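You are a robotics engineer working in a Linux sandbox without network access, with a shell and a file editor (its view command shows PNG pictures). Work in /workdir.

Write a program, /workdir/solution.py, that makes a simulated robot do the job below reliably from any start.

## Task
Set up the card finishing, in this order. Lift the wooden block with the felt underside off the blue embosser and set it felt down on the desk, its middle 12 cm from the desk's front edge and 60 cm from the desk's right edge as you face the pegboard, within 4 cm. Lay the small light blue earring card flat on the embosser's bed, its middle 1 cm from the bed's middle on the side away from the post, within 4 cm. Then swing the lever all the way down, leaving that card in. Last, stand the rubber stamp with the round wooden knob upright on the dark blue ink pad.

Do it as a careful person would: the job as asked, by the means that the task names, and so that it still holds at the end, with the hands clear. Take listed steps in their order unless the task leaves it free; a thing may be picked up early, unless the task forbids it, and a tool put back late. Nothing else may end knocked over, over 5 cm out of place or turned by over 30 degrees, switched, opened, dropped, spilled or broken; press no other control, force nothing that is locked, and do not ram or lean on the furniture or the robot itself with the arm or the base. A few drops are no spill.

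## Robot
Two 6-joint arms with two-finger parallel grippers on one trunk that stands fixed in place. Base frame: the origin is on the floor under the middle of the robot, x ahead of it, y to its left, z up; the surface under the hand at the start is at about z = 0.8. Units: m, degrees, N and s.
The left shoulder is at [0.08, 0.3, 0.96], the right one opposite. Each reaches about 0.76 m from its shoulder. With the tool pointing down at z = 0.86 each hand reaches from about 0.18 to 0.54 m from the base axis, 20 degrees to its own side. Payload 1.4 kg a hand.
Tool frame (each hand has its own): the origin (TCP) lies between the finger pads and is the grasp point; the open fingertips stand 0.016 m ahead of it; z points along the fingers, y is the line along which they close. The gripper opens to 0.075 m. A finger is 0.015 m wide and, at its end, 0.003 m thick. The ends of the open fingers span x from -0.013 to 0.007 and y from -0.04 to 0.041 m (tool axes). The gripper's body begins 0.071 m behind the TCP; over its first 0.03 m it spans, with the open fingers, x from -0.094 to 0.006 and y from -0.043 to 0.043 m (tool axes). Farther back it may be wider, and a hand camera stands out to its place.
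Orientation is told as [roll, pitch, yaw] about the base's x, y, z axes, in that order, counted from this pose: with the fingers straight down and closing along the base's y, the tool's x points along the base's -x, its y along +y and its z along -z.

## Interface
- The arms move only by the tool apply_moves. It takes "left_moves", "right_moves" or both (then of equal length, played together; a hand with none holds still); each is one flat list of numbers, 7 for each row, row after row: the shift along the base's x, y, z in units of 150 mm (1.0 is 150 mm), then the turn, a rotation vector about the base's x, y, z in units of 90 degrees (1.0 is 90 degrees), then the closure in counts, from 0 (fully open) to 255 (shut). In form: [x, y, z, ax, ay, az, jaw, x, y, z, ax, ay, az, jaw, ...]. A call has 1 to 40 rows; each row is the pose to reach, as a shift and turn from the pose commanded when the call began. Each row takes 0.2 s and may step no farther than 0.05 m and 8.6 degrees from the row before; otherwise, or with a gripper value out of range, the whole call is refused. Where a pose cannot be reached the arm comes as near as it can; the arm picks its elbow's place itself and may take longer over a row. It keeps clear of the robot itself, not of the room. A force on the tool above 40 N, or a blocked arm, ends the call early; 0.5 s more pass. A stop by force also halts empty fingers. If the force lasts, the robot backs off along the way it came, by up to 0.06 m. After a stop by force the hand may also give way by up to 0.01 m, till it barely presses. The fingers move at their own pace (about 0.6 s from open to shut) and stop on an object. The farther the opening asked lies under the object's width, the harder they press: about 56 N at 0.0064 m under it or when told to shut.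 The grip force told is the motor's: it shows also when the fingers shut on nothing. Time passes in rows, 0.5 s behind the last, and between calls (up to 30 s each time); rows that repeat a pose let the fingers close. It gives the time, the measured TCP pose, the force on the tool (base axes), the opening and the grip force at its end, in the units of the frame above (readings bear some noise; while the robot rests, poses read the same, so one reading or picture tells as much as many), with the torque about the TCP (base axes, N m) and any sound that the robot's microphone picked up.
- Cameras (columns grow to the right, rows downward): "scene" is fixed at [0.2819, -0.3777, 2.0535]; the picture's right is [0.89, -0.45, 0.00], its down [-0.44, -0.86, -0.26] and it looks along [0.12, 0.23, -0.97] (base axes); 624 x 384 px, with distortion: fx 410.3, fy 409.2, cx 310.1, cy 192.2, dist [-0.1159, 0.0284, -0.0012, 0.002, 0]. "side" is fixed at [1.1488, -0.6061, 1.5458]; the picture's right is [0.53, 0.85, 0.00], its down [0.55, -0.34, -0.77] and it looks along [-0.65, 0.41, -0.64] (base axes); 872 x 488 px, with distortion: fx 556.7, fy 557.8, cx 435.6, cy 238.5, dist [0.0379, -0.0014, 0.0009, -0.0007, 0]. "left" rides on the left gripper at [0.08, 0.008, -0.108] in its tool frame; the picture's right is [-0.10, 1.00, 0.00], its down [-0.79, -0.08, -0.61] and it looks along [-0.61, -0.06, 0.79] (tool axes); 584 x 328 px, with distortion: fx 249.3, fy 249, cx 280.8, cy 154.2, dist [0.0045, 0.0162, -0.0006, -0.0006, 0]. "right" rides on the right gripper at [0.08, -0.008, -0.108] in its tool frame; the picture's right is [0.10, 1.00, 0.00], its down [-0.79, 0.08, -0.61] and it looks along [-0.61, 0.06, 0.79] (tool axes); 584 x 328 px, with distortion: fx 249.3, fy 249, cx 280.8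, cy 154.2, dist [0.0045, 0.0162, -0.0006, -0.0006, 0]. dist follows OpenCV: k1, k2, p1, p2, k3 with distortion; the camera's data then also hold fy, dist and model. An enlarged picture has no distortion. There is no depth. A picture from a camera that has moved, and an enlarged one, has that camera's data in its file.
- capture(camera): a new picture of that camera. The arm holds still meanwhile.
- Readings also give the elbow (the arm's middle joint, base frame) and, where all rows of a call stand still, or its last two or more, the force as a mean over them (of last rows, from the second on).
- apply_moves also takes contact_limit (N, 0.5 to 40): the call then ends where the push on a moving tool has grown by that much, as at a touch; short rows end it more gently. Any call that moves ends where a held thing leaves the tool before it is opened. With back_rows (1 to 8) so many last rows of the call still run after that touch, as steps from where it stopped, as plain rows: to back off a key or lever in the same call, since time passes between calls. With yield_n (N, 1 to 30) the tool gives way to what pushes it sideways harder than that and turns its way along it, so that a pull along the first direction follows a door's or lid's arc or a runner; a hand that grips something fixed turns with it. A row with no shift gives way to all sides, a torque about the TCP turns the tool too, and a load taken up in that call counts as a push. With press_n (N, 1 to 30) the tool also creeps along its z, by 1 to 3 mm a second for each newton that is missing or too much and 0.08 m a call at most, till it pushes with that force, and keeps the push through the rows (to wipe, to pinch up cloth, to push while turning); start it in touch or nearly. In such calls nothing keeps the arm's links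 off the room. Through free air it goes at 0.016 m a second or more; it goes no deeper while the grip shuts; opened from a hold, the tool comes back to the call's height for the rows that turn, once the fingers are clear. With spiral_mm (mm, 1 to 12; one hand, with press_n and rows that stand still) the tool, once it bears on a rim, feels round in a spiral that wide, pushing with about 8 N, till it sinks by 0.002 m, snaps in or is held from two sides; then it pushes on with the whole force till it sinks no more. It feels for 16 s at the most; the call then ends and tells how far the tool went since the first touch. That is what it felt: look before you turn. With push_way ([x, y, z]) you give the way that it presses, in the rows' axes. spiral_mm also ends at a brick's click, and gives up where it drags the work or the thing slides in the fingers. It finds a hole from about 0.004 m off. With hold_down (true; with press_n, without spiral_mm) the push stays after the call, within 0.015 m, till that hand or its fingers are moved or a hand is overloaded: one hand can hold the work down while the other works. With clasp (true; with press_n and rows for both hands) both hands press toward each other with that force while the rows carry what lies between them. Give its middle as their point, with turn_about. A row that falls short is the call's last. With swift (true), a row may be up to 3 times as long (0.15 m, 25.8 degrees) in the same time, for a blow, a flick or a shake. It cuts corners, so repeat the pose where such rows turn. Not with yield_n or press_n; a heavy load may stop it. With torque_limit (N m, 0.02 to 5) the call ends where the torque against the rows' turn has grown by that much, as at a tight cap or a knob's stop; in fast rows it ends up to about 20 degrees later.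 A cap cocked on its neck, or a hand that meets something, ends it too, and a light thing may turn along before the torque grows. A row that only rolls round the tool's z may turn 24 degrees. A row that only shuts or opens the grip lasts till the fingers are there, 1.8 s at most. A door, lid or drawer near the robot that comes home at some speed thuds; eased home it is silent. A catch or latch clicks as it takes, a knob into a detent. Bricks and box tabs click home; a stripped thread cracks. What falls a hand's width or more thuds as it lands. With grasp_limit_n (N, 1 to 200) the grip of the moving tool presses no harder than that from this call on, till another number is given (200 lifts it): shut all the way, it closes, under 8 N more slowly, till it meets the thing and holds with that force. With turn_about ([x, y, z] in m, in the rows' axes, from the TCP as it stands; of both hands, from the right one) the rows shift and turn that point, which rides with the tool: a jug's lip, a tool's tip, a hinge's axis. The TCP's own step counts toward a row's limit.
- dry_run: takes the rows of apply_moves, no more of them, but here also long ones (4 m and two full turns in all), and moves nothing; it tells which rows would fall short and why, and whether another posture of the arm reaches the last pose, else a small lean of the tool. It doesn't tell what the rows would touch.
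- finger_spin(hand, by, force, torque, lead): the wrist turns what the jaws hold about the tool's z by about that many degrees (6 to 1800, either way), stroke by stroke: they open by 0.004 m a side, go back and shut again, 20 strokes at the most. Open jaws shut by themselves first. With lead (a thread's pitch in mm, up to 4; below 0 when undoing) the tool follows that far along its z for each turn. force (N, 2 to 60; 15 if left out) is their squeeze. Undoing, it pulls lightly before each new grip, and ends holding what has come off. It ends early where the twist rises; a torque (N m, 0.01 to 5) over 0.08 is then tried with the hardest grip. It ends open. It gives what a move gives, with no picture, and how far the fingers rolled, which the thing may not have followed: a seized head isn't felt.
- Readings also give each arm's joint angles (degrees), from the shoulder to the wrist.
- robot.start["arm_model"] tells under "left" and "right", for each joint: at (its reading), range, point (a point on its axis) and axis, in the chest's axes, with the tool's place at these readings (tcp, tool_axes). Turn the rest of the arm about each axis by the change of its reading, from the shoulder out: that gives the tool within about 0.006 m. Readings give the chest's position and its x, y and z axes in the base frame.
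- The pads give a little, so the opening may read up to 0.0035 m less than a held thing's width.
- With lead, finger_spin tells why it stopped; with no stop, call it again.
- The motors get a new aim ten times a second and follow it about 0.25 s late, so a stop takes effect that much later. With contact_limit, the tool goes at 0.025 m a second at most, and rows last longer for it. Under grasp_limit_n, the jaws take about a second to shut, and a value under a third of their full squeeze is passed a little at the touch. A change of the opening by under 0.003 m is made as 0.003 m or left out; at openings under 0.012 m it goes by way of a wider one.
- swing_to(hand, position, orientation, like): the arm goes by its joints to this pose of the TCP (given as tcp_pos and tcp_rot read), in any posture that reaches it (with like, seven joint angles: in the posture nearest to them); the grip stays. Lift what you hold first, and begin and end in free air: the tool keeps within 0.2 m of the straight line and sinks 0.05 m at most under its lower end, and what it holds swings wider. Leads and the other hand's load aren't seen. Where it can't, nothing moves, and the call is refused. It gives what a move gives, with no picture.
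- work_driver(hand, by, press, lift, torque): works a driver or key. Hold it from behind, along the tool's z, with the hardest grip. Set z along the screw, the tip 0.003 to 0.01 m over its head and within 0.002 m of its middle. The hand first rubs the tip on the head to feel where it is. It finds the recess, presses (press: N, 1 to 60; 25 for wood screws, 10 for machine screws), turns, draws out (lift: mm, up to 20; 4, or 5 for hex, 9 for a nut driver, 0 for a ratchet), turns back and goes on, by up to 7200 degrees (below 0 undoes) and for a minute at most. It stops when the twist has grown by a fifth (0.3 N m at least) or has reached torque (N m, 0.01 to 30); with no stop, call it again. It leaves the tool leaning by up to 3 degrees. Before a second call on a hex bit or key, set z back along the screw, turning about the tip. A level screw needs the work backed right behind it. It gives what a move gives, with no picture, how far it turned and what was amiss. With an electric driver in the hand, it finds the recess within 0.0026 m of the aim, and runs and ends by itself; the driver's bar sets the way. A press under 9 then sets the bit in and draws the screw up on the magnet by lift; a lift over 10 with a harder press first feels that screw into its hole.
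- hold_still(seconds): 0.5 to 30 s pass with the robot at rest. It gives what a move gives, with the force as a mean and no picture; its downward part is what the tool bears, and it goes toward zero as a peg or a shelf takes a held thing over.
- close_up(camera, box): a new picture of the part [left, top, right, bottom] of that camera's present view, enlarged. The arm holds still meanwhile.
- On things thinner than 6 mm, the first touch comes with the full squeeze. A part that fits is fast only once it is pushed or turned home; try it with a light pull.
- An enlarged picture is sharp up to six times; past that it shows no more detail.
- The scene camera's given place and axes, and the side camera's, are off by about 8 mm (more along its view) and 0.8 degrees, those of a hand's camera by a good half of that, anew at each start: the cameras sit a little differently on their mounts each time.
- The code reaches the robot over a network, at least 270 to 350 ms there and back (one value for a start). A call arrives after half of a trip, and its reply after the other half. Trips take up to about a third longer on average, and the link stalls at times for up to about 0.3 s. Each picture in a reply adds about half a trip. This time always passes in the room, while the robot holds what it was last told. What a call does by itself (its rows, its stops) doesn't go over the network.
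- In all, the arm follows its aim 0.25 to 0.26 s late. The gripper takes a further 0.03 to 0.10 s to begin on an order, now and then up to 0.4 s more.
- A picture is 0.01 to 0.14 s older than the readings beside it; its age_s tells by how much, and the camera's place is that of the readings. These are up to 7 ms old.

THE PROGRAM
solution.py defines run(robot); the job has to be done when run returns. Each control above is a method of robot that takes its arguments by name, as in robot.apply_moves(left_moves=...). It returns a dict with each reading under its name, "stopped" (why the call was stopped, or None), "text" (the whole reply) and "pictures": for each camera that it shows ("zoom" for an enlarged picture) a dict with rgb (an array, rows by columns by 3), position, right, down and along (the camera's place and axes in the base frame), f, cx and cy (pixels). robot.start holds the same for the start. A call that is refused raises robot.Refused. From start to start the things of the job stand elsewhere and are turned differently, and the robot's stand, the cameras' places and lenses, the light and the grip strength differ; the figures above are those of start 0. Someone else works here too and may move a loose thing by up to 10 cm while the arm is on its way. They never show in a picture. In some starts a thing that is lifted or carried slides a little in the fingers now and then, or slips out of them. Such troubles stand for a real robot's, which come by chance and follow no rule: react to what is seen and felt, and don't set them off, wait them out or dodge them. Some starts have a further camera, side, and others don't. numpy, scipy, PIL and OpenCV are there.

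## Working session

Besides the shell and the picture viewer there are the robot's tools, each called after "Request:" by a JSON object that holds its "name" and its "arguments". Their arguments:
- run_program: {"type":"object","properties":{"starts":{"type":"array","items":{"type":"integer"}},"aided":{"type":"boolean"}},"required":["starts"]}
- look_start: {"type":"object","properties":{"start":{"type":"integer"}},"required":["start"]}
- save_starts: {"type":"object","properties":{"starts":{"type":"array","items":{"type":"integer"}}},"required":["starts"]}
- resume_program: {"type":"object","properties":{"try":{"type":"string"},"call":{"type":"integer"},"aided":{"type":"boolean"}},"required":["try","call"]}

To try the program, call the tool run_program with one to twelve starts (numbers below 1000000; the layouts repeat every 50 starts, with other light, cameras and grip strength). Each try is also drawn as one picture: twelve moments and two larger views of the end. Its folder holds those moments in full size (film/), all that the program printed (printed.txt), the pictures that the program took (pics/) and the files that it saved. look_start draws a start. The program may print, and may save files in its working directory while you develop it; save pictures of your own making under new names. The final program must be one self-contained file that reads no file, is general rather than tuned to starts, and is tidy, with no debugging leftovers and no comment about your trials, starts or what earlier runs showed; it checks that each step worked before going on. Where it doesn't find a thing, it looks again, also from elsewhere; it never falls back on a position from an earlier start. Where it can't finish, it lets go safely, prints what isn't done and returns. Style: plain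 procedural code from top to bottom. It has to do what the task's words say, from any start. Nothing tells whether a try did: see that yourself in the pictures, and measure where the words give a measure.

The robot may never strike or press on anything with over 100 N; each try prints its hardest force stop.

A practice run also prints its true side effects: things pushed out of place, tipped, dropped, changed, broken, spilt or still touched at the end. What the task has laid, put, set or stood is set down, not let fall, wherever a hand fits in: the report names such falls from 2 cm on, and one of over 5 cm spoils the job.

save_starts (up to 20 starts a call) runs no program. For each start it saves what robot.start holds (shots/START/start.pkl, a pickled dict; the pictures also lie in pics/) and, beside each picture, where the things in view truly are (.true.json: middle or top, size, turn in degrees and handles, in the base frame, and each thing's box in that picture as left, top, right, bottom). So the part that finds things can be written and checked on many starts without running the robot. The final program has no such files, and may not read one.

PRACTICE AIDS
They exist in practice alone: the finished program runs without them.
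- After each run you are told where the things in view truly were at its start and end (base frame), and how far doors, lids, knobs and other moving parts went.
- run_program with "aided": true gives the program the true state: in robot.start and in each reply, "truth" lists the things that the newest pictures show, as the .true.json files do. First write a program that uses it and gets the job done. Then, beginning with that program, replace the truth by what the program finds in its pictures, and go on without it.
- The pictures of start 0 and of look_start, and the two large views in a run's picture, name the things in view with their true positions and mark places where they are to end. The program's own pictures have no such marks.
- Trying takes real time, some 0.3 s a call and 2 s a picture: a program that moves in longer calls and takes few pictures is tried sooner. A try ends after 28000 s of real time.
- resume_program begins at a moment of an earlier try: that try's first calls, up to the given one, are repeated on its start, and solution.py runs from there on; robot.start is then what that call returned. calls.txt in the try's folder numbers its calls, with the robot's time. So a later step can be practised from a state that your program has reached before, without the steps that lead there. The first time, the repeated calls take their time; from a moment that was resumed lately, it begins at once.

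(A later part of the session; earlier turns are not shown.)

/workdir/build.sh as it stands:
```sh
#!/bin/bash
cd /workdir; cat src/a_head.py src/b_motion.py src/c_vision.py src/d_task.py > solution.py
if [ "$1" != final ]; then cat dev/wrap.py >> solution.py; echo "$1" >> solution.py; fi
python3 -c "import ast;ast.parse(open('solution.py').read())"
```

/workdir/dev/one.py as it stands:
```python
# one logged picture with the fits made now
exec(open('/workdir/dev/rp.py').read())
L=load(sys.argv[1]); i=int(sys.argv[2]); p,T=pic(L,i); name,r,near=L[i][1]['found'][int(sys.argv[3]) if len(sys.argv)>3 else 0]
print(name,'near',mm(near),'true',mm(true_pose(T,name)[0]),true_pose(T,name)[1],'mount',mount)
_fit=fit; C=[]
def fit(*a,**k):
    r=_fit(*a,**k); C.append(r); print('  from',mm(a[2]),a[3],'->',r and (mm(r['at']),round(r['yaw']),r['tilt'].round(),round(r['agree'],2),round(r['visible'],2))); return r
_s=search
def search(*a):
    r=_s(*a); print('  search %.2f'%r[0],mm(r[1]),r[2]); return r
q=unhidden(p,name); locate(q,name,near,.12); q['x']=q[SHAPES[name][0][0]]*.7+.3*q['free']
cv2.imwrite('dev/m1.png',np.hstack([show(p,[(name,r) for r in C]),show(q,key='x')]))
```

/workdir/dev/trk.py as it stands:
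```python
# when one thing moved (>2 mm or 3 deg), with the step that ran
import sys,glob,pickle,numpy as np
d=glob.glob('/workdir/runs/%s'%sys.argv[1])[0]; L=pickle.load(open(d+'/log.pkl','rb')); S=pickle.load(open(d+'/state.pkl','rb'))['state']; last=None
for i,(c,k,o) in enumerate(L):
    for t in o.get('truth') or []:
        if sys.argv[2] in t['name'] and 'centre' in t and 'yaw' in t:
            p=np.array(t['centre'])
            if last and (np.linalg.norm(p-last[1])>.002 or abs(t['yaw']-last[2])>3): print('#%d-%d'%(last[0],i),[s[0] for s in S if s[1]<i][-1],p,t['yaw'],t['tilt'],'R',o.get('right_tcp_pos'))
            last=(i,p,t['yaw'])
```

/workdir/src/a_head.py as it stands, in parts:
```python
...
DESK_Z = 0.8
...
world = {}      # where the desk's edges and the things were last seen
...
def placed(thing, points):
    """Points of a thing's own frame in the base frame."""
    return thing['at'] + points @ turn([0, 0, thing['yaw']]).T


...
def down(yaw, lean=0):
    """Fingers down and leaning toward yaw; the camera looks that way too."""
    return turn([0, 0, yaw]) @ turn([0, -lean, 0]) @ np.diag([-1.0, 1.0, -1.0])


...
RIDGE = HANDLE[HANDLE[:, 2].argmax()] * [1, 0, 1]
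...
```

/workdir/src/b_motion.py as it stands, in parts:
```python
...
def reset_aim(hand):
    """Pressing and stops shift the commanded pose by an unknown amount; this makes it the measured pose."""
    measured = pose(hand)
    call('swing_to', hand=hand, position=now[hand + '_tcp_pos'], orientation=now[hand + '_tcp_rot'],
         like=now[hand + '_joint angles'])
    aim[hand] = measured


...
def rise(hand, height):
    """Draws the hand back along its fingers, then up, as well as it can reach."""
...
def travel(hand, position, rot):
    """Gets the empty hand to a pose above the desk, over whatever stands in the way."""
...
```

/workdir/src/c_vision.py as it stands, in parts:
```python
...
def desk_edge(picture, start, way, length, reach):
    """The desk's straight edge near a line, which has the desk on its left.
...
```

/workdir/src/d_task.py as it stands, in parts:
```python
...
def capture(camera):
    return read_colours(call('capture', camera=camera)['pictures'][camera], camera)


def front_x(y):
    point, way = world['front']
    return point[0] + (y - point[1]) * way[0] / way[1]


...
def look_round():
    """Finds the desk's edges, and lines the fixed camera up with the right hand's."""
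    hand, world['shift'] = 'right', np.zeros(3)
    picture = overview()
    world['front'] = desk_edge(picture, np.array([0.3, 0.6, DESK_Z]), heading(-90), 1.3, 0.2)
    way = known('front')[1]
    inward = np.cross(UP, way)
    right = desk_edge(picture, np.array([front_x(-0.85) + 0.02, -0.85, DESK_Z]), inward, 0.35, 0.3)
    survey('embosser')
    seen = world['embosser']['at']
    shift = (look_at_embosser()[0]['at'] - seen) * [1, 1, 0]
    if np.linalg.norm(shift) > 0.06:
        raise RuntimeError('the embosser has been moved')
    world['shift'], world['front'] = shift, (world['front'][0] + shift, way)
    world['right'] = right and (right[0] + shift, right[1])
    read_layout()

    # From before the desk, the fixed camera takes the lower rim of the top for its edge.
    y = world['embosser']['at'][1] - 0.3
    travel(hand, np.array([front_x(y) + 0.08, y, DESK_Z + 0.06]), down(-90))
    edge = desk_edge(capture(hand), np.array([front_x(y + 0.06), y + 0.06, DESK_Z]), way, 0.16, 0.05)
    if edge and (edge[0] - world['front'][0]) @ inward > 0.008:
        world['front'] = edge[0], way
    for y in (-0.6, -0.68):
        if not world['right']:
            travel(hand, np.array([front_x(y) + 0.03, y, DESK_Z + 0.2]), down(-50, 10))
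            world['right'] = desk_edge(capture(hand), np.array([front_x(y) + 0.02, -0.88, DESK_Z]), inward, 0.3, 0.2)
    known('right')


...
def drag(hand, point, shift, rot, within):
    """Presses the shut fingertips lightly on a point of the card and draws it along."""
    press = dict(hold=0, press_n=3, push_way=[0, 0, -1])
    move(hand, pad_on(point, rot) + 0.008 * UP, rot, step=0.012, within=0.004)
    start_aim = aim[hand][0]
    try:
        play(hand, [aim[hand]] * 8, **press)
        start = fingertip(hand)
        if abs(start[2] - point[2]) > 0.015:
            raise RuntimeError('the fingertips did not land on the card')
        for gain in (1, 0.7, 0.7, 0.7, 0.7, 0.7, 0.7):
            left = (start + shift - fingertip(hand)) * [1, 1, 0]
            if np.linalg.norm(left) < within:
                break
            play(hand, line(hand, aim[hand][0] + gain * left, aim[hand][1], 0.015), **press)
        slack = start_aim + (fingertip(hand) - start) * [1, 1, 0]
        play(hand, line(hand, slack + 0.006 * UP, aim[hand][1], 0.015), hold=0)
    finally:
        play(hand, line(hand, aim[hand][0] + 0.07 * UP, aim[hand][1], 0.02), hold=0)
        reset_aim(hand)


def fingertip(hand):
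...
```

View /workdir/dev/m1.png

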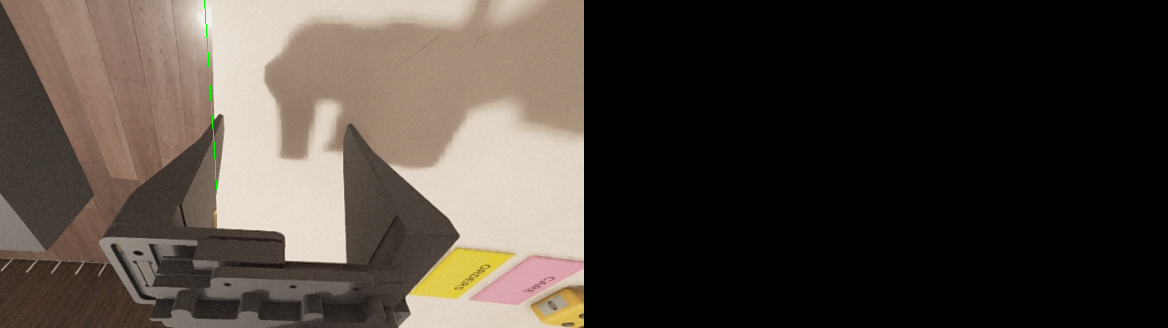

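```bash
cd /workdir && python3 - <<'E'
p='src/d_task.py'; s=open(p).read()
def rep(a,b):
    global s
    assert s.count(a)==1,(s.count(a),a); s=s.replace(a,b)
rep('''    travel(hand, np.array([front_x(y) + 0.08, y, DESK_Z + 0.06]), down(-90))
    edge = desk_edge(capture(hand), np.array([front_x(y + 0.06), y + 0.06, DESK_Z]), way, 0.16, 0.05)
    if edge and''','''    for inside in (0.085, 0.12):
        travel(hand, np.array([front_x(y) + inside, y, DESK_Z + 0.06]), down(-90))
        edge = desk_edge(capture(hand), np.array([front_x(y + 0.06), y + 0.06, DESK_Z]), way, 0.16, 0.05)
        if edge:
            break
    if edge and''')
rep('''    reset_aim(hand)
    rise(hand, placed(world['embosser'], RIDGE)[2] + 0.05)
''','''    clear = placed(world['embosser'], RIDGE)[2] + 0.05
    reset_aim(hand)
    with contextlib.suppress(RuntimeError):      # the robot stops once if it took the handle for a held thing
        rise(hand, clear)
    rise(hand, clear)
''')
open(p,'w').write(s)
E
./build.sh
```

```text
(no output)
```

Request:
{"name": "run_program", "arguments": {"starts": [103,62,63,64,65,66,67,68,69,70], "aided": true}}

```text
start 103: the program ran to its end; ended at 468 s after 200 calls; force stops 0; side effects: none; picture: runs/041_start103/film.png
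truly, at the start (base frame, m): felt wiping block middle [0.495, -0.045, 0.829], turned -90.0 degrees; desk front top [0.43, -0.05, 0.8], turned -90.0 degrees; earring card middle [0.444, -0.157, 0.8], turned 168.0 degrees; embosser bed top [0.51, 0.0, 0.812], turned -90.0 degrees; embosser lever middle [0.534, 0.0, 0.88], turned to -0.0 degrees (shut 0.0, open 45.0); rubber stamp middle [0.49, 0.245, 0.839], turned -92.0 degrees; ink pad middle [0.411, 0.194, 0.807], turned 165.0 degrees; blue jar lid middle [0.615, 0.315, 0.867], turned -90.0 degrees; blue bead jar middle [0.615, 0.315, 0.835], turned -90.0 degrees; red jar lid middle [0.615, 0.24, 0.867], turned -90.0 degrees; red bead jar middle [0.615, 0.24, 0.835], turned -90.0 degrees; white jar lid middle [0.615, 0.39, 0.867], turned -90.0 degrees; white bead jar middle [0.615, 0.39, 0.835], turned -90.0 degrees; bangle middle [0.62, 0.48, 0.803], turned -90.0 degrees; index card middle [0.615, -0.52, 0.801], turned -90.0 degrees; card embosser middle [0.515, 0.0, 0.821], turned -90.0 degrees
truly, at the end (base frame, m): felt wiping block middle [0.411, -0.243, 0.817], turned -90.0 degrees; desk front top [0.43, -0.05, 0.8], turned -90.0 degrees; earring card middle [0.501, 0.001, 0.812], turned -161.0 degrees; embosser bed top [0.51, 0.0, 0.812], turned -90.0 degrees; embosser lever middle [0.534, 0.0, 0.88], turned to -0.0 degrees (shut 0.0, open 45.0); rubber stamp middle [0.419, 0.196, 0.854], turned -16.0 degrees; ink pad middle [0.411, 0.194, 0.807], turned 165.0 degrees
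truly, parts that move: embosser lever turns from 0 (shut) to 45 (open) degrees: -0 at the start, -0 to 43.9 on the way, -0 at the end; wide shallow drawer slides from 0 (shut) to 360 (open) mm: 0 at the start, 0 to 0 on the way, 0 at the end; right top drawer slides from 0 (shut) to 360 (open) mm: 0 at the start, 0 to 0 on the way, 0 at the end; tare key slides from 0 (shut) to 2 (open) mm: -0 at the start, -0 to -0 on the way, -0 at the end; counter plus key slides from 0 (shut) to 2 (open) mm: -0 at the start, -0 to -0 on the way, -0 at the end; right middle drawer slides from 0 (shut) to 360 (open) mm: 0 at the start, 0 to 0 on the way, 0 at the end; counter zero key slides from 0 (shut) to 2 (open) mm: -0 at the start, -0 to -0 on the way, -0 at the end; mirror light key slides from 0 (shut) to 2 (open) mm: -0 at the start, -0 to -0 on the way, -0 at the end
All done.

start 62: the program ran to its end; ended at 630 s after 313 calls; force stops 0; side effects: none; picture: runs/041_start62/film.png
truly, at the start (base frame, m): felt wiping block middle [0.445, 0.005, 0.829], turned -90.0 degrees; desk front top [0.38, 0.0, 0.8], turned -90.0 degrees; earring card middle [0.457, -0.13, 0.8], turned -55.0 degrees; embosser bed top [0.46, 0.05, 0.812], turned -90.0 degrees; embosser lever middle [0.484, 0.05, 0.88], turned to -0.0 degrees (shut 0.0, open 45.0); rubber stamp middle [0.495, 0.223, 0.839], turned -9.0 degrees; ink pad middle [0.417, 0.31, 0.807], turned 106.0 degrees; red jar lid middle [0.565, 0.29, 0.867], turned -90.0 degrees; red bead jar middle [0.565, 0.29, 0.835], turned -90.0 degrees; blue jar lid middle [0.565, 0.365, 0.867], turned -90.0 degrees; blue bead jar middle [0.565, 0.365, 0.835], turned -90.0 degrees; white jar lid middle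 [0.565, 0.44, 0.867], turned -90.0 degrees; white bead jar middle [0.565, 0.44, 0.835], turned -90.0 degrees; index card middle [0.565, -0.47, 0.801], turned -90.0 degrees; card embosser middle [0.465, 0.05, 0.821], turned -90.0 degrees; resin pendant middle [0.68, 0.29, 0.803], turned 0.0 degrees
truly, at the end (base frame, m): felt wiping block middle [0.368, -0.183, 0.817], turned -90.0 degrees; desk front top [0.38, 0.0, 0.8], turned -90.0 degrees; earring card middle [0.441, 0.051, 0.812], turned -35.0 degrees; embosser bed top [0.46, 0.05, 0.812], turned -90.0 degrees; embosser lever middle [0.484, 0.05, 0.88], turned to -0.0 degrees (shut 0.0, open 45.0); rubber stamp middle [0.418, 0.31, 0.854], turned -73.0 degrees; ink pad middle [0.417, 0.31, 0.807], turned 106.0 degrees
truly, parts that move: embosser lever turns from 0 (shut) to 45 (open) degrees: -0 at the start, -0 to 45 on the way, -0 at the end; right top drawer slides from 0 (shut) to 360 (open) mm: 0 at the start, 0 to 0 on the way, 0 at the end; wide shallow drawer slides from 0 (shut) to 360 (open) mm: 0 at the start, 0 to 0 on the way, 0 at the end; counter plus key slides from 0 (shut) to 2 (open) mm: -0 at the start, -0 to -0 on the way, -0 at the end; tare key slides from 0 (shut) to 2 (open) mm: -0 at the start, -0 to -0 on the way, -0 at the end; counter zero key slides from 0 (shut) to 2 (open) mm: -0 at the start, -0 to -0 on the way, -0 at the end; right middle drawer slides from 0 (shut) to 360 (open) mm: 0 at the start, 0 to 0 on the way, 0 at the end; mirror light key slides from 0 (shut) to 2 (open) mm: -0 at the start, -0 to -0 on the way, -0 at the end
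get_card_ready: the fingertips did not land on the card
lay_card: no sight of the card
lay_card: no sight of the card
lay_card: no sight of the card
lay_card: no sight of the card
lay_card: no sight of the card
All done.

start 63: the program ran to its end; ended at 755 s after 344 calls; force stops 0; side effects: none; picture: runs/041_start63/film.png
truly, at the start (base frame, m): felt wiping block middle [0.495, 0.005, 0.829], turned -90.0 degrees; desk front top [0.43, 0.0, 0.8], turned -90.0 degrees; earring card middle [0.333, -0.113, 0.8], turned 119.0 degrees; embosser bed top [0.51, 0.05, 0.812], turned -90.0 degrees; embosser lever middle [0.534, 0.05, 0.88], turned to -0.0 degrees (shut 0.0, open 45.0); rubber stamp middle [0.548, 0.206, 0.839], turned 65.0 degrees; ink pad middle [0.34, 0.149, 0.807], turned -144.0 degrees; red jar lid middle [0.615, 0.29, 0.867], turned -90.0 degrees; red bead jar middle [0.615, 0.29, 0.835], turned -90.0 degrees; blue jar lid middle [0.615, 0.365, 0.867], turned -90.0 degrees; blue bead jar middle [0.615, 0.365, 0.835], turned -90.0 degrees; white jar lid middle [0.615, 0.44, 0.867], turned -90.0 degrees; white bead jar middle [0.615, 0.44, 0.835], turned -90.0 degrees; index card middle [0.615, -0.47, 0.801], turned -90.0 degrees; card embosser middle [0.515, 0.05, 0.821], turned -90.0 degrees; bangle middle [0.62, 0.53, 0.803], turned -90.0 degrees
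truly, at the end (base frame, m): felt wiping block middle [0.412, -0.195, 0.817], turned -91.0 degrees; desk front top [0.43, 0.0, 0.8], turned -90.0 degrees; earring card middle [0.499, 0.054, 0.812], turned 143.0 degrees; embosser bed top [0.51, 0.05, 0.812], turned -90.0 degrees; embosser lever middle [0.534, 0.05, 0.88], turned to -0.0 degrees (shut 0.0, open 45.0); rubber stamp middle [0.345, 0.139, 0.854], turned 31.0 degrees; ink pad middle [0.34, 0.149, 0.807], turned -144.0 degrees
truly, parts that move: embosser lever turns from 0 (shut) to 45 (open) degrees: -0 at the start, -0 to 43.7 on the way, -0 at the end; wide shallow drawer slides from 0 (shut) to 360 (open) mm: 0 at the start, 0 to 0 on the way, 0 at the end; counter plus key slides from 0 (shut) to 2 (open) mm: -0 at the start, -0 to -0 on the way, -0 at the end; right top drawer slides from 0 (shut) to 360 (open) mm: 0 at the start, 0 to 0 on the way, 0 at the end; right middle drawer slides from 0 (shut) to 360 (open) mm: 0 at the start, 0 to 0 on the way, 0 at the end; mirror light key slides from 0 (shut) to 2 (open) mm: -0 at the start, -0 to -0 on the way, -0 at the end; counter zero key slides from 0 (shut) to 2 (open) mm: -0 at the start, -0 to -0 on the way, -0 at the end; tare key slides from 0 (shut) to 2 (open) mm: -0 at the start, -0 to -0 on the way, -0 at the end
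get_card_ready: no sight of the card
lay_card: stopped in row 22 (right hand): the held thing left the tool; the commanded pose is now the measured one
lay_card: no sight of the card
All done.

start 64: the program ran to its end; ended at 441 s after 191 calls; force stops 0; side effects: none; picture: runs/041_start64/film.png
truly, at the start (base frame, m): felt wiping block middle [0.495, -0.095, 0.829], turned -90.0 degrees; desk front top [0.43, -0.1, 0.8], turned -90.0 degrees; earring card middle [0.52, -0.266, 0.8], turned 78.0 degrees; embosser bed top [0.51, -0.05, 0.812], turned -90.0 degrees; embosser lever middle [0.534, -0.05, 0.88], turned to -0.0 degrees (shut 0.0, open 45.0); rubber stamp middle [0.493, 0.17, 0.839], turned -169.0 degrees; ink pad middle [0.361, 0.14, 0.807], turned 16.0 degrees; blue jar lid middle [0.615, 0.265, 0.867], turned -90.0 degrees; white jar lid middle [0.615, 0.34, 0.867], turned -90.0 degrees; blue bead jar middle [0.615, 0.265, 0.835], turned -90.0 degrees; white bead jar middle [0.615, 0.34, 0.835], turned -90.0 degrees; red jar lid middle [0.615, 0.19, 0.867], turned -90.0 degrees; red bead jar middle [0.615, 0.19, 0.835], turned -90.0 degrees; bangle middle [0.62, 0.43, 0.803], turned -90.0 degrees; card embosser middle [0.515, -0.05, 0.821], turned -90.0 degrees; wide shallow drawer middle [0.493, -0.089, 0.698], slid to 0.0 (shut 0.0, open 0.36)
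truly, at the end (base frame, m): felt wiping block middle [0.411, -0.292, 0.817], turned -91.0 degrees; desk front top [0.43, -0.1, 0.8], turned -90.0 degrees; earring card middle [0.502, -0.05, 0.812], turned 110.0 degrees; embosser bed top [0.506, -0.05, 0.812], turned -89.0 degrees; embosser lever middle [0.53, -0.05, 0.88], turned to -0.0 degrees (shut 0.0, open 45.0); rubber stamp middle [0.359, 0.144, 0.854], turned -161.0 degrees; ink pad middle [0.361, 0.14, 0.807], turned 16.0 degrees
truly, parts that move: embosser lever turns from 0 (shut) to 45 (open) degrees: -0 at the start, -0 to 43.3 on the way, -0 at the end; wide shallow drawer slides from 0 (shut) to 360 (open) mm: 0 at the start, 0 to 0 on the way, 0 at the end; right top drawer slides from 0 (shut) to 360 (open) mm: 0 at the start, 0 to 0 on the way, 0 at the end; tare key slides from 0 (shut) to 2 (open) mm: -0 at the start, -0 to -0 on the way, -0 at the end; counter plus key slides from 0 (shut) to 2 (open) mm: -0 at the start, -0 to -0 on the way, -0 at the end; counter zero key slides from 0 (shut) to 2 (open) mm: -0 at the start, -0 to -0 on the way, -0 at the end; right middle drawer slides from 0 (shut) to 360 (open) mm: 0 at the start, 0 to 0 on the way, 0 at the end; mirror light key slides from 0 (shut) to 2 (open) mm: -0 at the start, -0 to -0 on the way, -0 at the end
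All done.

start 65: the program ran to its end; ended at 491 s after 214 calls; force stops 0; side effects: none; picture: runs/041_start65/film.png
truly, at the start (base frame, m): felt wiping block middle [0.495, -0.095, 0.829], turned -90.0 degrees; desk front top [0.43, -0.1, 0.8], turned -90.0 degrees; earring card middle [0.484, -0.238, 0.8], turned -155.0 degrees; embosser bed top [0.51, -0.05, 0.812], turned -90.0 degrees; embosser lever middle [0.534, -0.05, 0.88], turned to -0.0 degrees (shut 0.0, open 45.0); rubber stamp middle [0.451, 0.089, 0.839], turned 153.0 degrees; ink pad middle [0.348, 0.231, 0.807], turned 164.0 degrees; blue jar lid middle [0.615, 0.265, 0.867], turned -90.0 degrees; white jar lid middle [0.615, 0.34, 0.867], turned -90.0 degrees; blue bead jar middle [0.615, 0.265, 0.835], turned -90.0 degrees; white bead jar middle [0.615, 0.34, 0.835], turned -90.0 degrees; red jar lid middle [0.615, 0.19, 0.867], turned -90.0 degrees; red bead jar middle [0.615, 0.19, 0.835], turned -90.0 degrees; bangle middle [0.62, 0.43, 0.803], turned -90.0 degrees; card embosser middle [0.515, -0.05, 0.821], turned -90.0 degrees; wide shallow drawer middle [0.493, -0.089, 0.698], slid to 0.0 (shut 0.0, open 0.36)
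truly, at the end (base frame, m): felt wiping block middle [0.413, -0.291, 0.817], turned -89.0 degrees; desk front top [0.43, -0.1, 0.8], turned -90.0 degrees; earring card middle [0.502, -0.052, 0.812], turned -138.0 degrees; embosser bed top [0.51, -0.05, 0.812], turned -90.0 degrees; embosser lever middle [0.534, -0.05, 0.88], turned to -0.0 degrees (shut 0.0, open 45.0); rubber stamp middle [0.351, 0.235, 0.854], turned 165.0 degrees; ink pad middle [0.348, 0.231, 0.807], turned 164.0 degrees
truly, parts that move: embosser lever turns from 0 (shut) to 45 (open) degrees: -0 at the start, -0 to 43.4 on the way, -0 at the end; wide shallow drawer slides from 0 (shut) to 360 (open) mm: 0 at the start, 0 to 0 on the way, 0 at the end; right top drawer slides from 0 (shut) to 360 (open) mm: 0 at the start, 0 to 0 on the way, 0 at the end; tare key slides from 0 (shut) to 2 (open) mm: -0 at the start, -0 to -0 on the way, -0 at the end; counter plus key slides from 0 (shut) to 2 (open) mm: -0 at the start, -0 to -0 on the way, -0 at the end; counter zero key slides from 0 (shut) to 2 (open) mm: -0 at the start, -0 to -0 on the way, -0 at the end; right middle drawer slides from 0 (shut) to 360 (open) mm: 0 at the start, 0 to 0 on the way, 0 at the end; spray bottle trigger turns from 0 (shut) to 20 (open) degrees: -0 at the start, -0 to -0 on the way, -0 at the end
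get_card_ready: no sight of the card
All done.

start 66: the program ran to its end; ended at 428 s after 178 calls; force stops 0; side effects: none; picture: runs/041_start66/film.png
truly, at the start (base frame, m): felt wiping block middle [0.445, -0.095, 0.829], turned -90.0 degrees; desk front top [0.38, -0.1, 0.8], turned -90.0 degrees; earring card middle [0.492, -0.292, 0.8], turned -86.0 degrees; embosser bed top [0.46, -0.05, 0.812], turned -90.0 degrees; embosser lever middle [0.484, -0.05, 0.88], turned to -0.0 degrees (shut 0.0, open 45.0); rubber stamp middle [0.479, 0.259, 0.839], turned 33.0 degrees; ink pad middle [0.353, 0.127, 0.807], turned -28.0 degrees; blue jar lid middle [0.565, 0.265, 0.867], turned -90.0 degrees; white jar lid middle [0.565, 0.34, 0.867], turned -90.0 degrees; blue bead jar middle [0.565, 0.265, 0.835], turned -90.0 degrees; white bead jar middle [0.565, 0.34, 0.835], turned -90.0 degrees; red jar lid middle [0.565, 0.19, 0.867], turned -90.0 degrees; red bead jar middle [0.565, 0.19, 0.835], turned -90.0 degrees; bangle middle [0.57, 0.43, 0.803], turned -90.0 degrees; card embosser middle [0.465, -0.05, 0.821], turned -90.0 degrees; bangle middle [0.57, 0.515, 0.803], turned -90.0 degrees
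truly, at the end (base frame, m): felt wiping block middle [0.345, -0.286, 0.817], turned -89.0 degrees; desk front top [0.38, -0.1, 0.8], turned -90.0 degrees; earring card middle [0.443, -0.077, 0.812], turned -50.0 degrees; embosser bed top [0.46, -0.05, 0.812], turned -90.0 degrees; embosser lever middle [0.484, -0.05, 0.88], turned to -0.0 degrees (shut 0.0, open 45.0); rubber stamp middle [0.353, 0.125, 0.854], turned -26.0 degrees; ink pad middle [0.353, 0.127, 0.807], turned -28.0 degrees
truly, parts that move: embosser lever turns from 0 (shut) to 45 (open) degrees: -0 at the start, -0 to 45 on the way, -0 at the end; tare key slides from 0 (shut) to 2 (open) mm: -0 at the start, -0 to -0 on the way, -0 at the end; counter plus key slides from 0 (shut) to 2 (open) mm: -0 at the start, -0 to -0 on the way, -0 at the end; wide shallow drawer slides from 0 (shut) to 360 (open) mm: 0 at the start, 0 to 0 on the way, 0 at the end; counter zero key slides from 0 (shut) to 2 (open) mm: -0 at the start, -0 to -0 on the way, -0 at the end; right top drawer slides from 0 (shut) to 360 (open) mm: 0 at the start, 0 to 0 on the way, 0 at the end; right middle drawer slides from 0 (shut) to 360 (open) mm: 0 at the start, 0 to 0 on the way, 0 at the end; mirror light key slides from 0 (shut) to 2 (open) mm: -0 at the start, -0 to -0 on the way, -0 at the end
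All done.

start 67: the program ran to its end; ended at 446 s after 191 calls; force stops 0; side effects: none; picture: runs/041_start67/film.png
truly, at the start (base frame, m): felt wiping block middle [0.495, -0.045, 0.829], turned -90.0 degrees; desk front top [0.43, -0.05, 0.8], turned -90.0 degrees; earring card middle [0.35, -0.07, 0.8], turned 178.0 degrees; embosser bed top [0.51, 0.0, 0.812], turned -90.0 degrees; embosser lever middle [0.534, 0.0, 0.88], turned to -0.0 degrees (shut 0.0, open 45.0); rubber stamp middle [0.44, 0.243, 0.839], turned 122.0 degrees; ink pad middle [0.382, 0.046, 0.807], turned 167.0 degrees; blue jar lid middle [0.615, 0.315, 0.867], turned -90.0 degrees; blue bead jar middle [0.615, 0.315, 0.835], turned -90.0 degrees; red jar lid middle [0.615, 0.24, 0.867], turned -90.0 degrees; red bead jar middle [0.615, 0.24, 0.835], turned -90.0 degrees; white jar lid middle [0.615, 0.39, 0.867], turned -90.0 degrees; white bead jar middle [0.615, 0.39, 0.835], turned -90.0 degrees; bangle middle [0.62, 0.48, 0.803], turned -90.0 degrees; index card middle [0.615, -0.52, 0.801], turned -90.0 degrees; card embosser middle [0.515, 0.0, 0.821], turned -90.0 degrees
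truly, at the end (base frame, m): felt wiping block middle [0.406, -0.267, 0.817], turned -91.0 degrees; desk front top [0.43, -0.05, 0.8], turned -90.0 degrees; earring card middle [0.504, -0.003, 0.812], turned -143.0 degrees; embosser bed top [0.51, 0.0, 0.812], turned -90.0 degrees; embosser lever middle [0.534, 0.0, 0.88], turned to -0.0 degrees (shut 0.0, open 45.0); rubber stamp middle [0.388, 0.043, 0.854], turned 166.0 degrees; ink pad middle [0.382, 0.046, 0.807], turned 167.0 degrees
truly, parts that move: embosser lever turns from 0 (shut) to 45 (open) degrees: -0 at the start, -0 to 43.5 on the way, -0 at the end; wide shallow drawer slides from 0 (shut) to 360 (open) mm: 0 at the start, 0 to 0 on the way, 0 at the end; tare key slides from 0 (shut) to 2 (open) mm: -0 at the start, -0 to -0 on the way, -0 at the end; right top drawer slides from 0 (shut) to 360 (open) mm: 0 at the start, 0 to 0 on the way, 0 at the end; right middle drawer slides from 0 (shut) to 360 (open) mm: 0 at the start, 0 to 0 on the way, 0 at the end; counter zero key slides from 0 (shut) to 2 (open) mm: -0 at the start, -0 to -0 on the way, -0 at the end; counter plus key slides from 0 (shut) to 2 (open) mm: -0 at the start, -0 to -0 on the way, -0 at the end; mirror light key slides from 0 (shut) to 2 (open) mm: -0 at the start, -0 to -0 on the way, -0 at the end
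All done.

start 68: the program ran to its end; ended at 484 s after 206 calls; force stops 0; side effects: none; picture: runs/041_start68/film.png
truly, at the start (base frame, m): felt wiping block middle [0.445, 0.005, 0.829], turned -90.0 degrees; desk front top [0.38, 0.0, 0.8], turned -90.0 degrees; earring card middle [0.321, -0.026, 0.8], turned 102.0 degrees; embosser bed top [0.46, 0.05, 0.812], turned -90.0 degrees; embosser lever middle [0.484, 0.05, 0.88], turned to -0.0 degrees (shut 0.0, open 45.0); rubber stamp middle [0.502, 0.22, 0.839], turned 97.0 degrees; ink pad middle [0.305, 0.145, 0.807], turned -65.0 degrees; red jar lid middle [0.565, 0.29, 0.867], turned -90.0 degrees; red bead jar middle [0.565, 0.29, 0.835], turned -90.0 degrees; blue jar lid middle [0.565, 0.365, 0.867], turned -90.0 degrees; blue bead jar middle [0.565, 0.365, 0.835], turned -90.0 degrees; white jar lid middle [0.565, 0.44, 0.867], turned -90.0 degrees; white bead jar middle [0.565, 0.44, 0.835], turned -90.0 degrees; index card middle [0.565, -0.47, 0.801], turned -90.0 degrees; card embosser middle [0.465, 0.05, 0.821], turned -90.0 degrees; resin pendant middle [0.68, 0.29, 0.803], turned 0.0 degrees
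truly, at the end (base frame, m): felt wiping block middle [0.359, -0.172, 0.817], turned -90.0 degrees; desk front top [0.38, 0.0, 0.8], turned -90.0 degrees; earring card middle [0.443, 0.053, 0.812], turned 140.0 degrees; embosser bed top [0.46, 0.05, 0.812], turned -90.0 degrees; embosser lever middle [0.484, 0.05, 0.88], turned to -0.0 degrees (shut 0.0, open 45.0); rubber stamp middle [0.312, 0.148, 0.854], turned 114.0 degrees; ink pad middle [0.305, 0.145, 0.807], turned -65.0 degrees; left top drawer middle [0.441, 0.596, 0.672], slid to 0.0 (shut 0.0, open 0.36)
truly, parts that move: embosser lever turns from 0 (shut) to 45 (open) degrees: -0 at the start, -0 to 43.9 on the way, -0 at the end; right top drawer slides from 0 (shut) to 360 (open) mm: 0 at the start, 0 to 0 on the way, 0 at the end; wide shallow drawer slides from 0 (shut) to 360 (open) mm: 0 at the start, 0 to 0 on the way, 0 at the end; tare key slides from 0 (shut) to 2 (open) mm: -0 at the start, -0 to -0 on the way, -0 at the end; left top drawer slides from 0 (shut) to 360 (open) mm: 0 at the start, 0 to 0 on the way, 0 at the end; right middle drawer slides from 0 (shut) to 360 (open) mm: 0 at the start, 0 to 0 on the way, 0 at the end; counter zero key slides from 0 (shut) to 2 (open) mm: -0 at the start, -0 to -0 on the way, -0 at the end; mirror light key slides from 0 (shut) to 2 (open) mm: -0 at the start, -0 to -0 on the way, -0 at the end
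All done.

start 69: the program ran to its end; ended at 421 s after 174 calls; force stops 0; side effects: none; picture: runs/041_start69/film.png
truly, at the start (base frame, m): felt wiping block middle [0.495, -0.095, 0.829], turned -90.0 degrees; desk front top [0.43, -0.1, 0.8], turned -90.0 degrees; earring card middle [0.32, -0.177, 0.8], turned -130.0 degrees; embosser bed top [0.51, -0.05, 0.812], turned -90.0 degrees; embosser lever middle [0.534, -0.05, 0.88], turned to -0.0 degrees (shut 0.0, open 45.0); rubber stamp middle [0.54, 0.07, 0.839], turned 83.0 degrees; ink pad middle [0.37, 0.162, 0.807], turned 47.0 degrees; blue jar lid middle [0.615, 0.265, 0.867], turned -90.0 degrees; white jar lid middle [0.615, 0.34, 0.867], turned -90.0 degrees; blue bead jar middle [0.615, 0.265, 0.835], turned -90.0 degrees; white bead jar middle [0.615, 0.34, 0.835], turned -90.0 degrees; red jar lid middle [0.615, 0.19, 0.867], turned -90.0 degrees; red bead jar middle [0.615, 0.19, 0.835], turned -90.0 degrees; bangle middle [0.62, 0.43, 0.803], turned -90.0 degrees; card embosser middle [0.515, -0.05, 0.821], turned -90.0 degrees; wide shallow drawer middle [0.493, -0.089, 0.698], slid to 0.0 (shut 0.0, open 0.36)
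truly, at the end (base frame, m): felt wiping block middle [0.404, -0.314, 0.817], turned -122.0 degrees; desk front top [0.43, -0.1, 0.8], turned -90.0 degrees; earring card middle [0.495, -0.048, 0.812], turned -107.0 degrees; embosser bed top [0.51, -0.05, 0.812], turned -90.0 degrees; embosser lever middle [0.534, -0.05, 0.88], turned to -0.0 degrees (shut 0.0, open 45.0); rubber stamp middle [0.374, 0.159, 0.854], turned 51.0 degrees; ink pad middle [0.37, 0.162, 0.807], turned 47.0 degrees
truly, parts that move: embosser lever turns from 0 (shut) to 45 (open) degrees: -0 at the start, -0 to 43.9 on the way, -0 at the end; wide shallow drawer slides from 0 (shut) to 360 (open) mm: 0 at the start, 0 to 0 on the way, 0 at the end; right top drawer slides from 0 (shut) to 360 (open) mm: 0 at the start, 0 to 0 on the way, 0 at the end; tare key slides from 0 (shut) to 2 (open) mm: -0 at the start, -0 to -0 on the way, -0 at the end; right middle drawer slides from 0 (shut) to 360 (open) mm: 0 at the start, 0 to 0 on the way, 0 at the end; counter plus key slides from 0 (shut) to 2 (open) mm: -0 at the start, -0 to -0 on the way, -0 at the end; counter zero key slides from 0 (shut) to 2 (open) mm: -0 at the start, -0 to -0 on the way, -0 at the end; mirror head turns from 0 (shut) to 35 (open) degrees: 0 at the start, 0 to 0 on the way, 0 at the end
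All done.

start 70: the program ran to its end; ended at 523 s after 231 calls; force stops 0; side effects: none; picture: runs/041_start70/film.png
truly, at the start (base frame, m): felt wiping block middle [0.445, -0.045, 0.829], turned -90.0 degrees; desk front top [0.38, -0.05, 0.8], turned -90.0 degrees; earring card middle [0.51, -0.172, 0.8], turned 176.0 degrees; embosser bed top [0.46, 0.0, 0.812], turned -90.0 degrees; embosser lever middle [0.484, 0.0, 0.88], turned to -0.0 degrees (shut 0.0, open 45.0); rubber stamp middle [0.432, 0.203, 0.839], turned 148.0 degrees; ink pad middle [0.327, 0.051, 0.807], turned -177.0 degrees; blue jar lid middle [0.565, 0.315, 0.867], turned -90.0 degrees; blue bead jar middle [0.565, 0.315, 0.835], turned -90.0 degrees; red jar lid middle [0.565, 0.24, 0.867], turned -90.0 degrees; red bead jar middle [0.565, 0.24, 0.835], turned -90.0 degrees; white jar lid middle [0.565, 0.39, 0.867], turned -90.0 degrees; white bead jar middle [0.565, 0.39, 0.835], turned -90.0 degrees; bangle middle [0.57, 0.48, 0.803], turned -90.0 degrees; index card middle [0.565, -0.52, 0.801], turned -90.0 degrees; resin pendant middle [0.68, 0.295, 0.803], turned 0.0 degrees
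truly, at the end (base frame, m): felt wiping block middle [0.371, -0.259, 0.817], turned -91.0 degrees; desk front top [0.38, -0.05, 0.8], turned -90.0 degrees; earring card middle [0.453, -0.005, 0.812], turned -134.0 degrees; embosser bed top [0.46, 0.0, 0.812], turned -90.0 degrees; embosser lever middle [0.484, 0.0, 0.88], turned to -0.0 degrees (shut 0.0, open 45.0); rubber stamp middle [0.328, 0.049, 0.854], turned -176.0 degrees; ink pad middle [0.327, 0.051, 0.807], turned -177.0 degrees
truly, parts that move: embosser lever turns from 0 (shut) to 45 (open) degrees: -0 at the start, -0 to 43.4 on the way, -0 at the end; wide shallow drawer slides from 0 (shut) to 360 (open) mm: 0 at the start, 0 to 0 on the way, 0 at the end; right top drawer slides from 0 (shut) to 360 (open) mm: 0 at the start, 0 to 0 on the way, 0 at the end; tare key slides from 0 (shut) to 2 (open) mm: -0 at the start, -0 to -0 on the way, -0 at the end; counter plus key slides from 0 (shut) to 2 (open) mm: -0 at the start, -0 to -0 on the way, -0 at the end; counter zero key slides from 0 (shut) to 2 (open) mm: -0 at the start, -0 to -0 on the way, -0 at the end; right middle drawer slides from 0 (shut) to 360 (open) mm: 0 at the start, 0 to 0 on the way, 0 at the end; mirror light key slides from 0 (shut) to 2 (open) mm: -0 at the start, -0 to -0 on the way, -0 at the end
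get_card_ready: no sight of the card
All done.
```

```bash
cd /workdir && python3 dev/acc.py 041; sed -n '/== get_card_ready/,/!! .*did not land/p' runs/041_start62/log.txt | cut -c1-140 | tail -8;  grep -n -B9 -m2 "lay_card: no sight" runs/041_start62/log.txt | cut -c1-150; grep -E "== |sees card|!!" runs/041_start62/log.txt | sed -n '30,200p' | grep -v "scene sees" | cut -c1-120 | tail -32
```

```text
041_start103  block [1 7]     goal est [3 5]     seen off [8 8]     | card [1 1]     emb [0 0]    lev 43.9 | stamp [-7 -4]   dyaw -1 z 854 t 467
041_start62   block [8 17]    goal est [6 16]    seen off [0 13]    | card [-9 1]    emb [0 0]    lev 45.0 | stamp [-0 -1]   dyaw 1 z 854 t 628
041_start63   block [2 5]     goal est [3 6]     seen off [-4 -2]   | card [-1 4]    emb [0 0]    lev 43.7 | stamp [2 11]    dyaw -5 z 854 t 754
041_start64   block [1 8]     goal est [0 3]     seen off [8 8]     | card [6 0]     emb [-4 0]   lev 43.3 | stamp [-1 4]    dyaw 3 z 854 t 439
041_start65   block [3 9]     goal est [4 4]     seen off [1 18]    | card [2 -2]    emb [0 0]    lev 43.4 | stamp [-2 -5]   dyaw 1 z 854 t 489
041_start66   block [-15 14]  goal est [-7 15]   seen off [-13 8]   | card [-7 -27]  emb [0 0]    lev 45.0 | stamp [1 -2]    dyaw 2 z 854 t 426
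041_start67   block [-4 -17]  goal est [-3 -16]  seen off [4 1]     | card [4 -3]    emb [0 0]    lev 43.5 | stamp [-7 2]    dyaw -1 z 854 t 444
041_start68   block [-1 28]   goal est [-4 27]   seen off [2 -1]    | card [-7 3]    emb [0 0]    lev 43.9 | stamp [0 8]     dyaw -1 z 854 t 483
041_start69   block [-6 -14]  goal est [-2 -14]  seen off [-4 -2]   | card [-5 2]    emb [0 0]    lev 43.9 | stamp [1 -5]    dyaw 4 z 854 t 419
041_start70   block [11 -9]   goal est [5 -10]   seen off [14 -13]  | card [3 -5]    emb [0 0]    lev 43.4 | stamp [-1 2]    dyaw 1 z 854 t 521
== move_block #307 t=616
 #311 travel left [112 595 1000] err [3 0 -1] q [-80   7   0  92  72  90   0]
 #312 scene sees block NONE
 #312 scene sees card NONE
 #313 scene sees block NONE
 #313 scene sees card NONE
!! #313 All done.
END t=628 card[441 51 812] y-35 t0 block[368 -183 817] y-90 t0 pad[417 310 807] y106 t0 stamp[418 310 854] y-73 t0 embosser[465 50 821] y-90
56- #104 scene sees block NONE
57-== lay_card #104 t=231
58- #105 scene sees block NONE
59-== slide_card_near_edge #105 t=231
60- #106 grip 0.000 -> 0.0 34.5 
61- #108 travel right [296 -556 876] err [-1 1 2] q [-47  29   0  91  60  90  -2]
62- #109 right sees card NONE
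63- #110 right sees card NONE
64- #111 right sees card NONE
65:!! #111 lay_card: no sight of the card
--
75-== move_block #122 t=260
76- #125 travel right [112 -595 1000] err [3 -2 -2] q [-79   7   0  92  71  90   0]
77- #126 scene sees block NONE
78-== slide_card_over_edge #126 t=267
79- #127 grip 0.000 -> 0.0 33.9 
80- #129 travel right [322 -535 880] err [-4 1 2] q [-47  27   0  94  59  90  43]
81- #130 right sees card NONE
82- #131 right sees card NONE
83- #132 right sees card NONE
84:!! #132 lay_card: no sight of the card
== let_go #188 t=362
== lay_card #192 t=369
== slide_card_near_edge #195 t=374
 #199 right sees card NONE
 #200 right sees card NONE
 #201 right sees card NONE
!! #201 lay_card: no sight of the card
== let_go #201 t=381
== lay_card #205 t=388
== slide_card_near_edge #208 t=392
 #212 right sees card NONE
 #213 right sees card NONE
 #214 right sees card NONE
!! #214 lay_card: no sight of the card
== let_go #214 t=399
== lay_card #218 t=406
== slide_card_near_edge #221 t=411
 #225 right sees card [250 -599 799] y19 tilt 0 -0 a0.94 v0.83 err [-4 -14 -1] yaw -0
== move_block #225 t=418
== slide_card_over_edge #229 t=425
 #233 right sees card NONE
 #234 right sees card NONE
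 #235 right sees card [253 -595 799] y17 tilt -0 2 a0.97 v1.00 err [-1 -10 -1] yaw -2
== pinch_card #235 t=433 0.014418055408079018
 #239 right sees card [246 -591 797] y20 tilt -3 2 a0.98 v1.00 err [-8 -6 -3] yaw 1
 #241 right sees card [250 -594 795] y20 tilt -1 3 a0.81 v1.00 err [-4 -9 -5] yaw 1
== put_card_on_bed #248 t=464
== card_on_bed #258 t=494
== swing_lever #263 t=505
== stand_stamp #287 t=570
== move_block #307 t=616
!! #313 All done.
```

```bash
cd /workdir && sed -n '/== pinch_card/,/== swing_lever/p' runs/041_start66/log.txt | cut -c1-170
```

```text
== pinch_card #100 t=226 0.01075293540395112
 #101 grip 0.036 -> 0.036 0.2 card[251 -584 800] y-87 t0
 #103 travel right [215 -581 911] err [1 1 -0] q [-91  29   0 118  40  12  -6]
 #104 right sees card [256 -588 808] y2 tilt -1 -0 a0.98 v1.00 err [5 -4 8] yaw -1
 #105 move [213 -588 889] err [0 -2 -3] 1  
 #106 right sees card [255 -588 808] y2 tilt -2 -0 a0.97 v1.00 err [4 -4 8] yaw -1
 #107 move [188 -588 859] err [-1 -1 -1] 0  
 #108 move [193 -588 814] err [-0 3 -1] 1 * 
 #109 move [228 -588 814] err [-0 1 -1] 0 * 
 #110 grip 0.000 -> 0.0003 27.9 card[251 -585 807] y-88 t11
 #111 move [233 -588 832] err [0 1 0] 0  card[257 -586 818] y-88 t13
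 #112 move [288 -588 849] err [-1 3 -1] 1  card[308 -587 831] y-89 t26
== put_card_on_bed #112 t=256
 #113 move [369 -560 870] err [-1 -0 1] 0  card[383 -566 849] y-96 t46
 #114 move [410 -327 870] err [-1 0 0] 0  card[427 -327 854] y-76 t45
 #115 move [411 -136 875] err [-1 0 -1] 0  card[428 -125 860] y-49 t38
 #116 right sees embosser [458 -45 796] y1 tilt 0 0 a0.84 v0.74 err [-7 5 -4] yaw 1
 #117 move [404 -78 849] err [-3 -1 -4] 1  card[421 -67 835] y-49 t31
 #118 move [427 -58 845] err [1 -0 -1] 0 * card[447 -46 835] y-49 t30
 #119 move [427 -58 835] err [0 -1 1] 1  card[447 -46 827] y-49 t29
 #120 grip 0.022 -> 0.0222 0.1 card[445 -47 822] y-48 t19
 #121 move [410 -75 844] err [1 -0 2] 1  
== card_on_bed #123 t=287
 #126 travel right [380 -135 945] err [2 -1 5] q [ 27  15   0  93  57  84 -22]
 #127 grip 0.075 -> 0.0747 0.1 
 #128 right sees embosser [462 -47 796] y2 tilt 1 1 a0.93 v0.96 err [-3 3 -4] yaw 2
 #128 card on plate ('[-6 2 0]', 40) card[444 -47 812] y-50 t0 embosser[465 -50 821] y-90 t0
== swing_lever #128 t=299
```

```bash
cd /workdir && python3 dev/trk.py 041_start66 earring | tail -3 | cut -c1-160; sed -n '/== swing_lever/,/== stand_stamp/p' runs/041_start66/log.txt | cut -c1-150; python3 dev/one.py 041_start62 130 0
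```

```text
#119-120 put_card_on_bed [ 0.445 -0.047  0.822] -48.0 19 R [0.4269, -0.0597, 0.8361]
#120-121 put_card_on_bed [ 0.444 -0.047  0.812] -50.0 0 R [0.4111, -0.0753, 0.8463]
#145-146 swing_lever [ 0.443 -0.077  0.812] -50.0 0 R [0.3929, -0.0552, 0.8792]
== swing_lever #128 t=299
 #130 travel right [112 -596 1000] err [1 -1 -5] q [-80   7   0  92  71  90   0]
 #131 scene sees block NONE
 #131 scene sees card NONE
 #132 grip 0.008 -> 0.0072 0.0 
 #134 travel right [450 -51 991] err [0 -3 1] q [ 21  32   0  66  75  74 109]
 #135 right sees embosser [460 -50 802] y3 tilt 3 0 a0.86 v0.72 err [-5 -0 2] yaw 3
 #139 move [451 -56 973] err [-1 -2 -3] 1 * 
 #140 right sees embosser [461 -51 803] y2 tilt 3 0 a0.81 v0.73 err [-4 -1 3] yaw 2
 #141 move [452 -56 967] err [-1 -0 -1] 0 * 
 #142 right sees embosser [461 -50 804] y3 tilt 3 0 a0.83 v0.68 err [-4 -0 4] yaw 3
 #143 move [452 -56 951] err [-2 -0 3] 0  
   push [449 -52 937] ang 0.2 slid -0.0 | #144 true -0.0 [516 -50] F [1 1 7] dq [1 2 4] g 7.7 3
   push [451 -50 941] ang -1.0 slid 1.3 | #145 true -0.0 [516 -50] F [-5 -2 -2] dq [0 0 0] g 7.2 0
   push [393 -56 863] ang 43.0 slid 2.6 | #146 true 42.1 [516 -50] F [-1 -1 23] dq [4 0 5] g 7.0 0
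   push [392 -57 859] ang 44.9 slid 2.8 | #147 true 44.1 [516 -50] F [ 0  0 25] dq [4 1 5] g 7.0 0
   push [390 -58 854] ang 46.9 slid 3.4 | #148 true 45.0 [516 -50] F [-2 -1 23] dq [5 1 6] g 7.0 0
   push [390 -58 853] ang 47.0 slid 3.4 | #149 true 45.0 [516 -50] F [-1  0 27] dq [5 1 6] g 7.0 0
   push [451 -48 943] ang -1.8 slid 2.5 | #150 true -0.0 [516 -50] F [-1  0 -2] dq [-1  0 -1] g 7.2 0
   REACHED None
== stand_stamp #152 t=366
card near [294 -555 800] true [299 -571 800] 22.0 mount {'right': array([-0.005,  0.001,  0.003]), 'left': array([-0.002,  0.005,  0.004])}
  search 0.23 [328 -595 800] -52.5
  search 0.23 [330 -595 800] -45.0
  from [294 -555 800] 22.091971556962335 -> None
```

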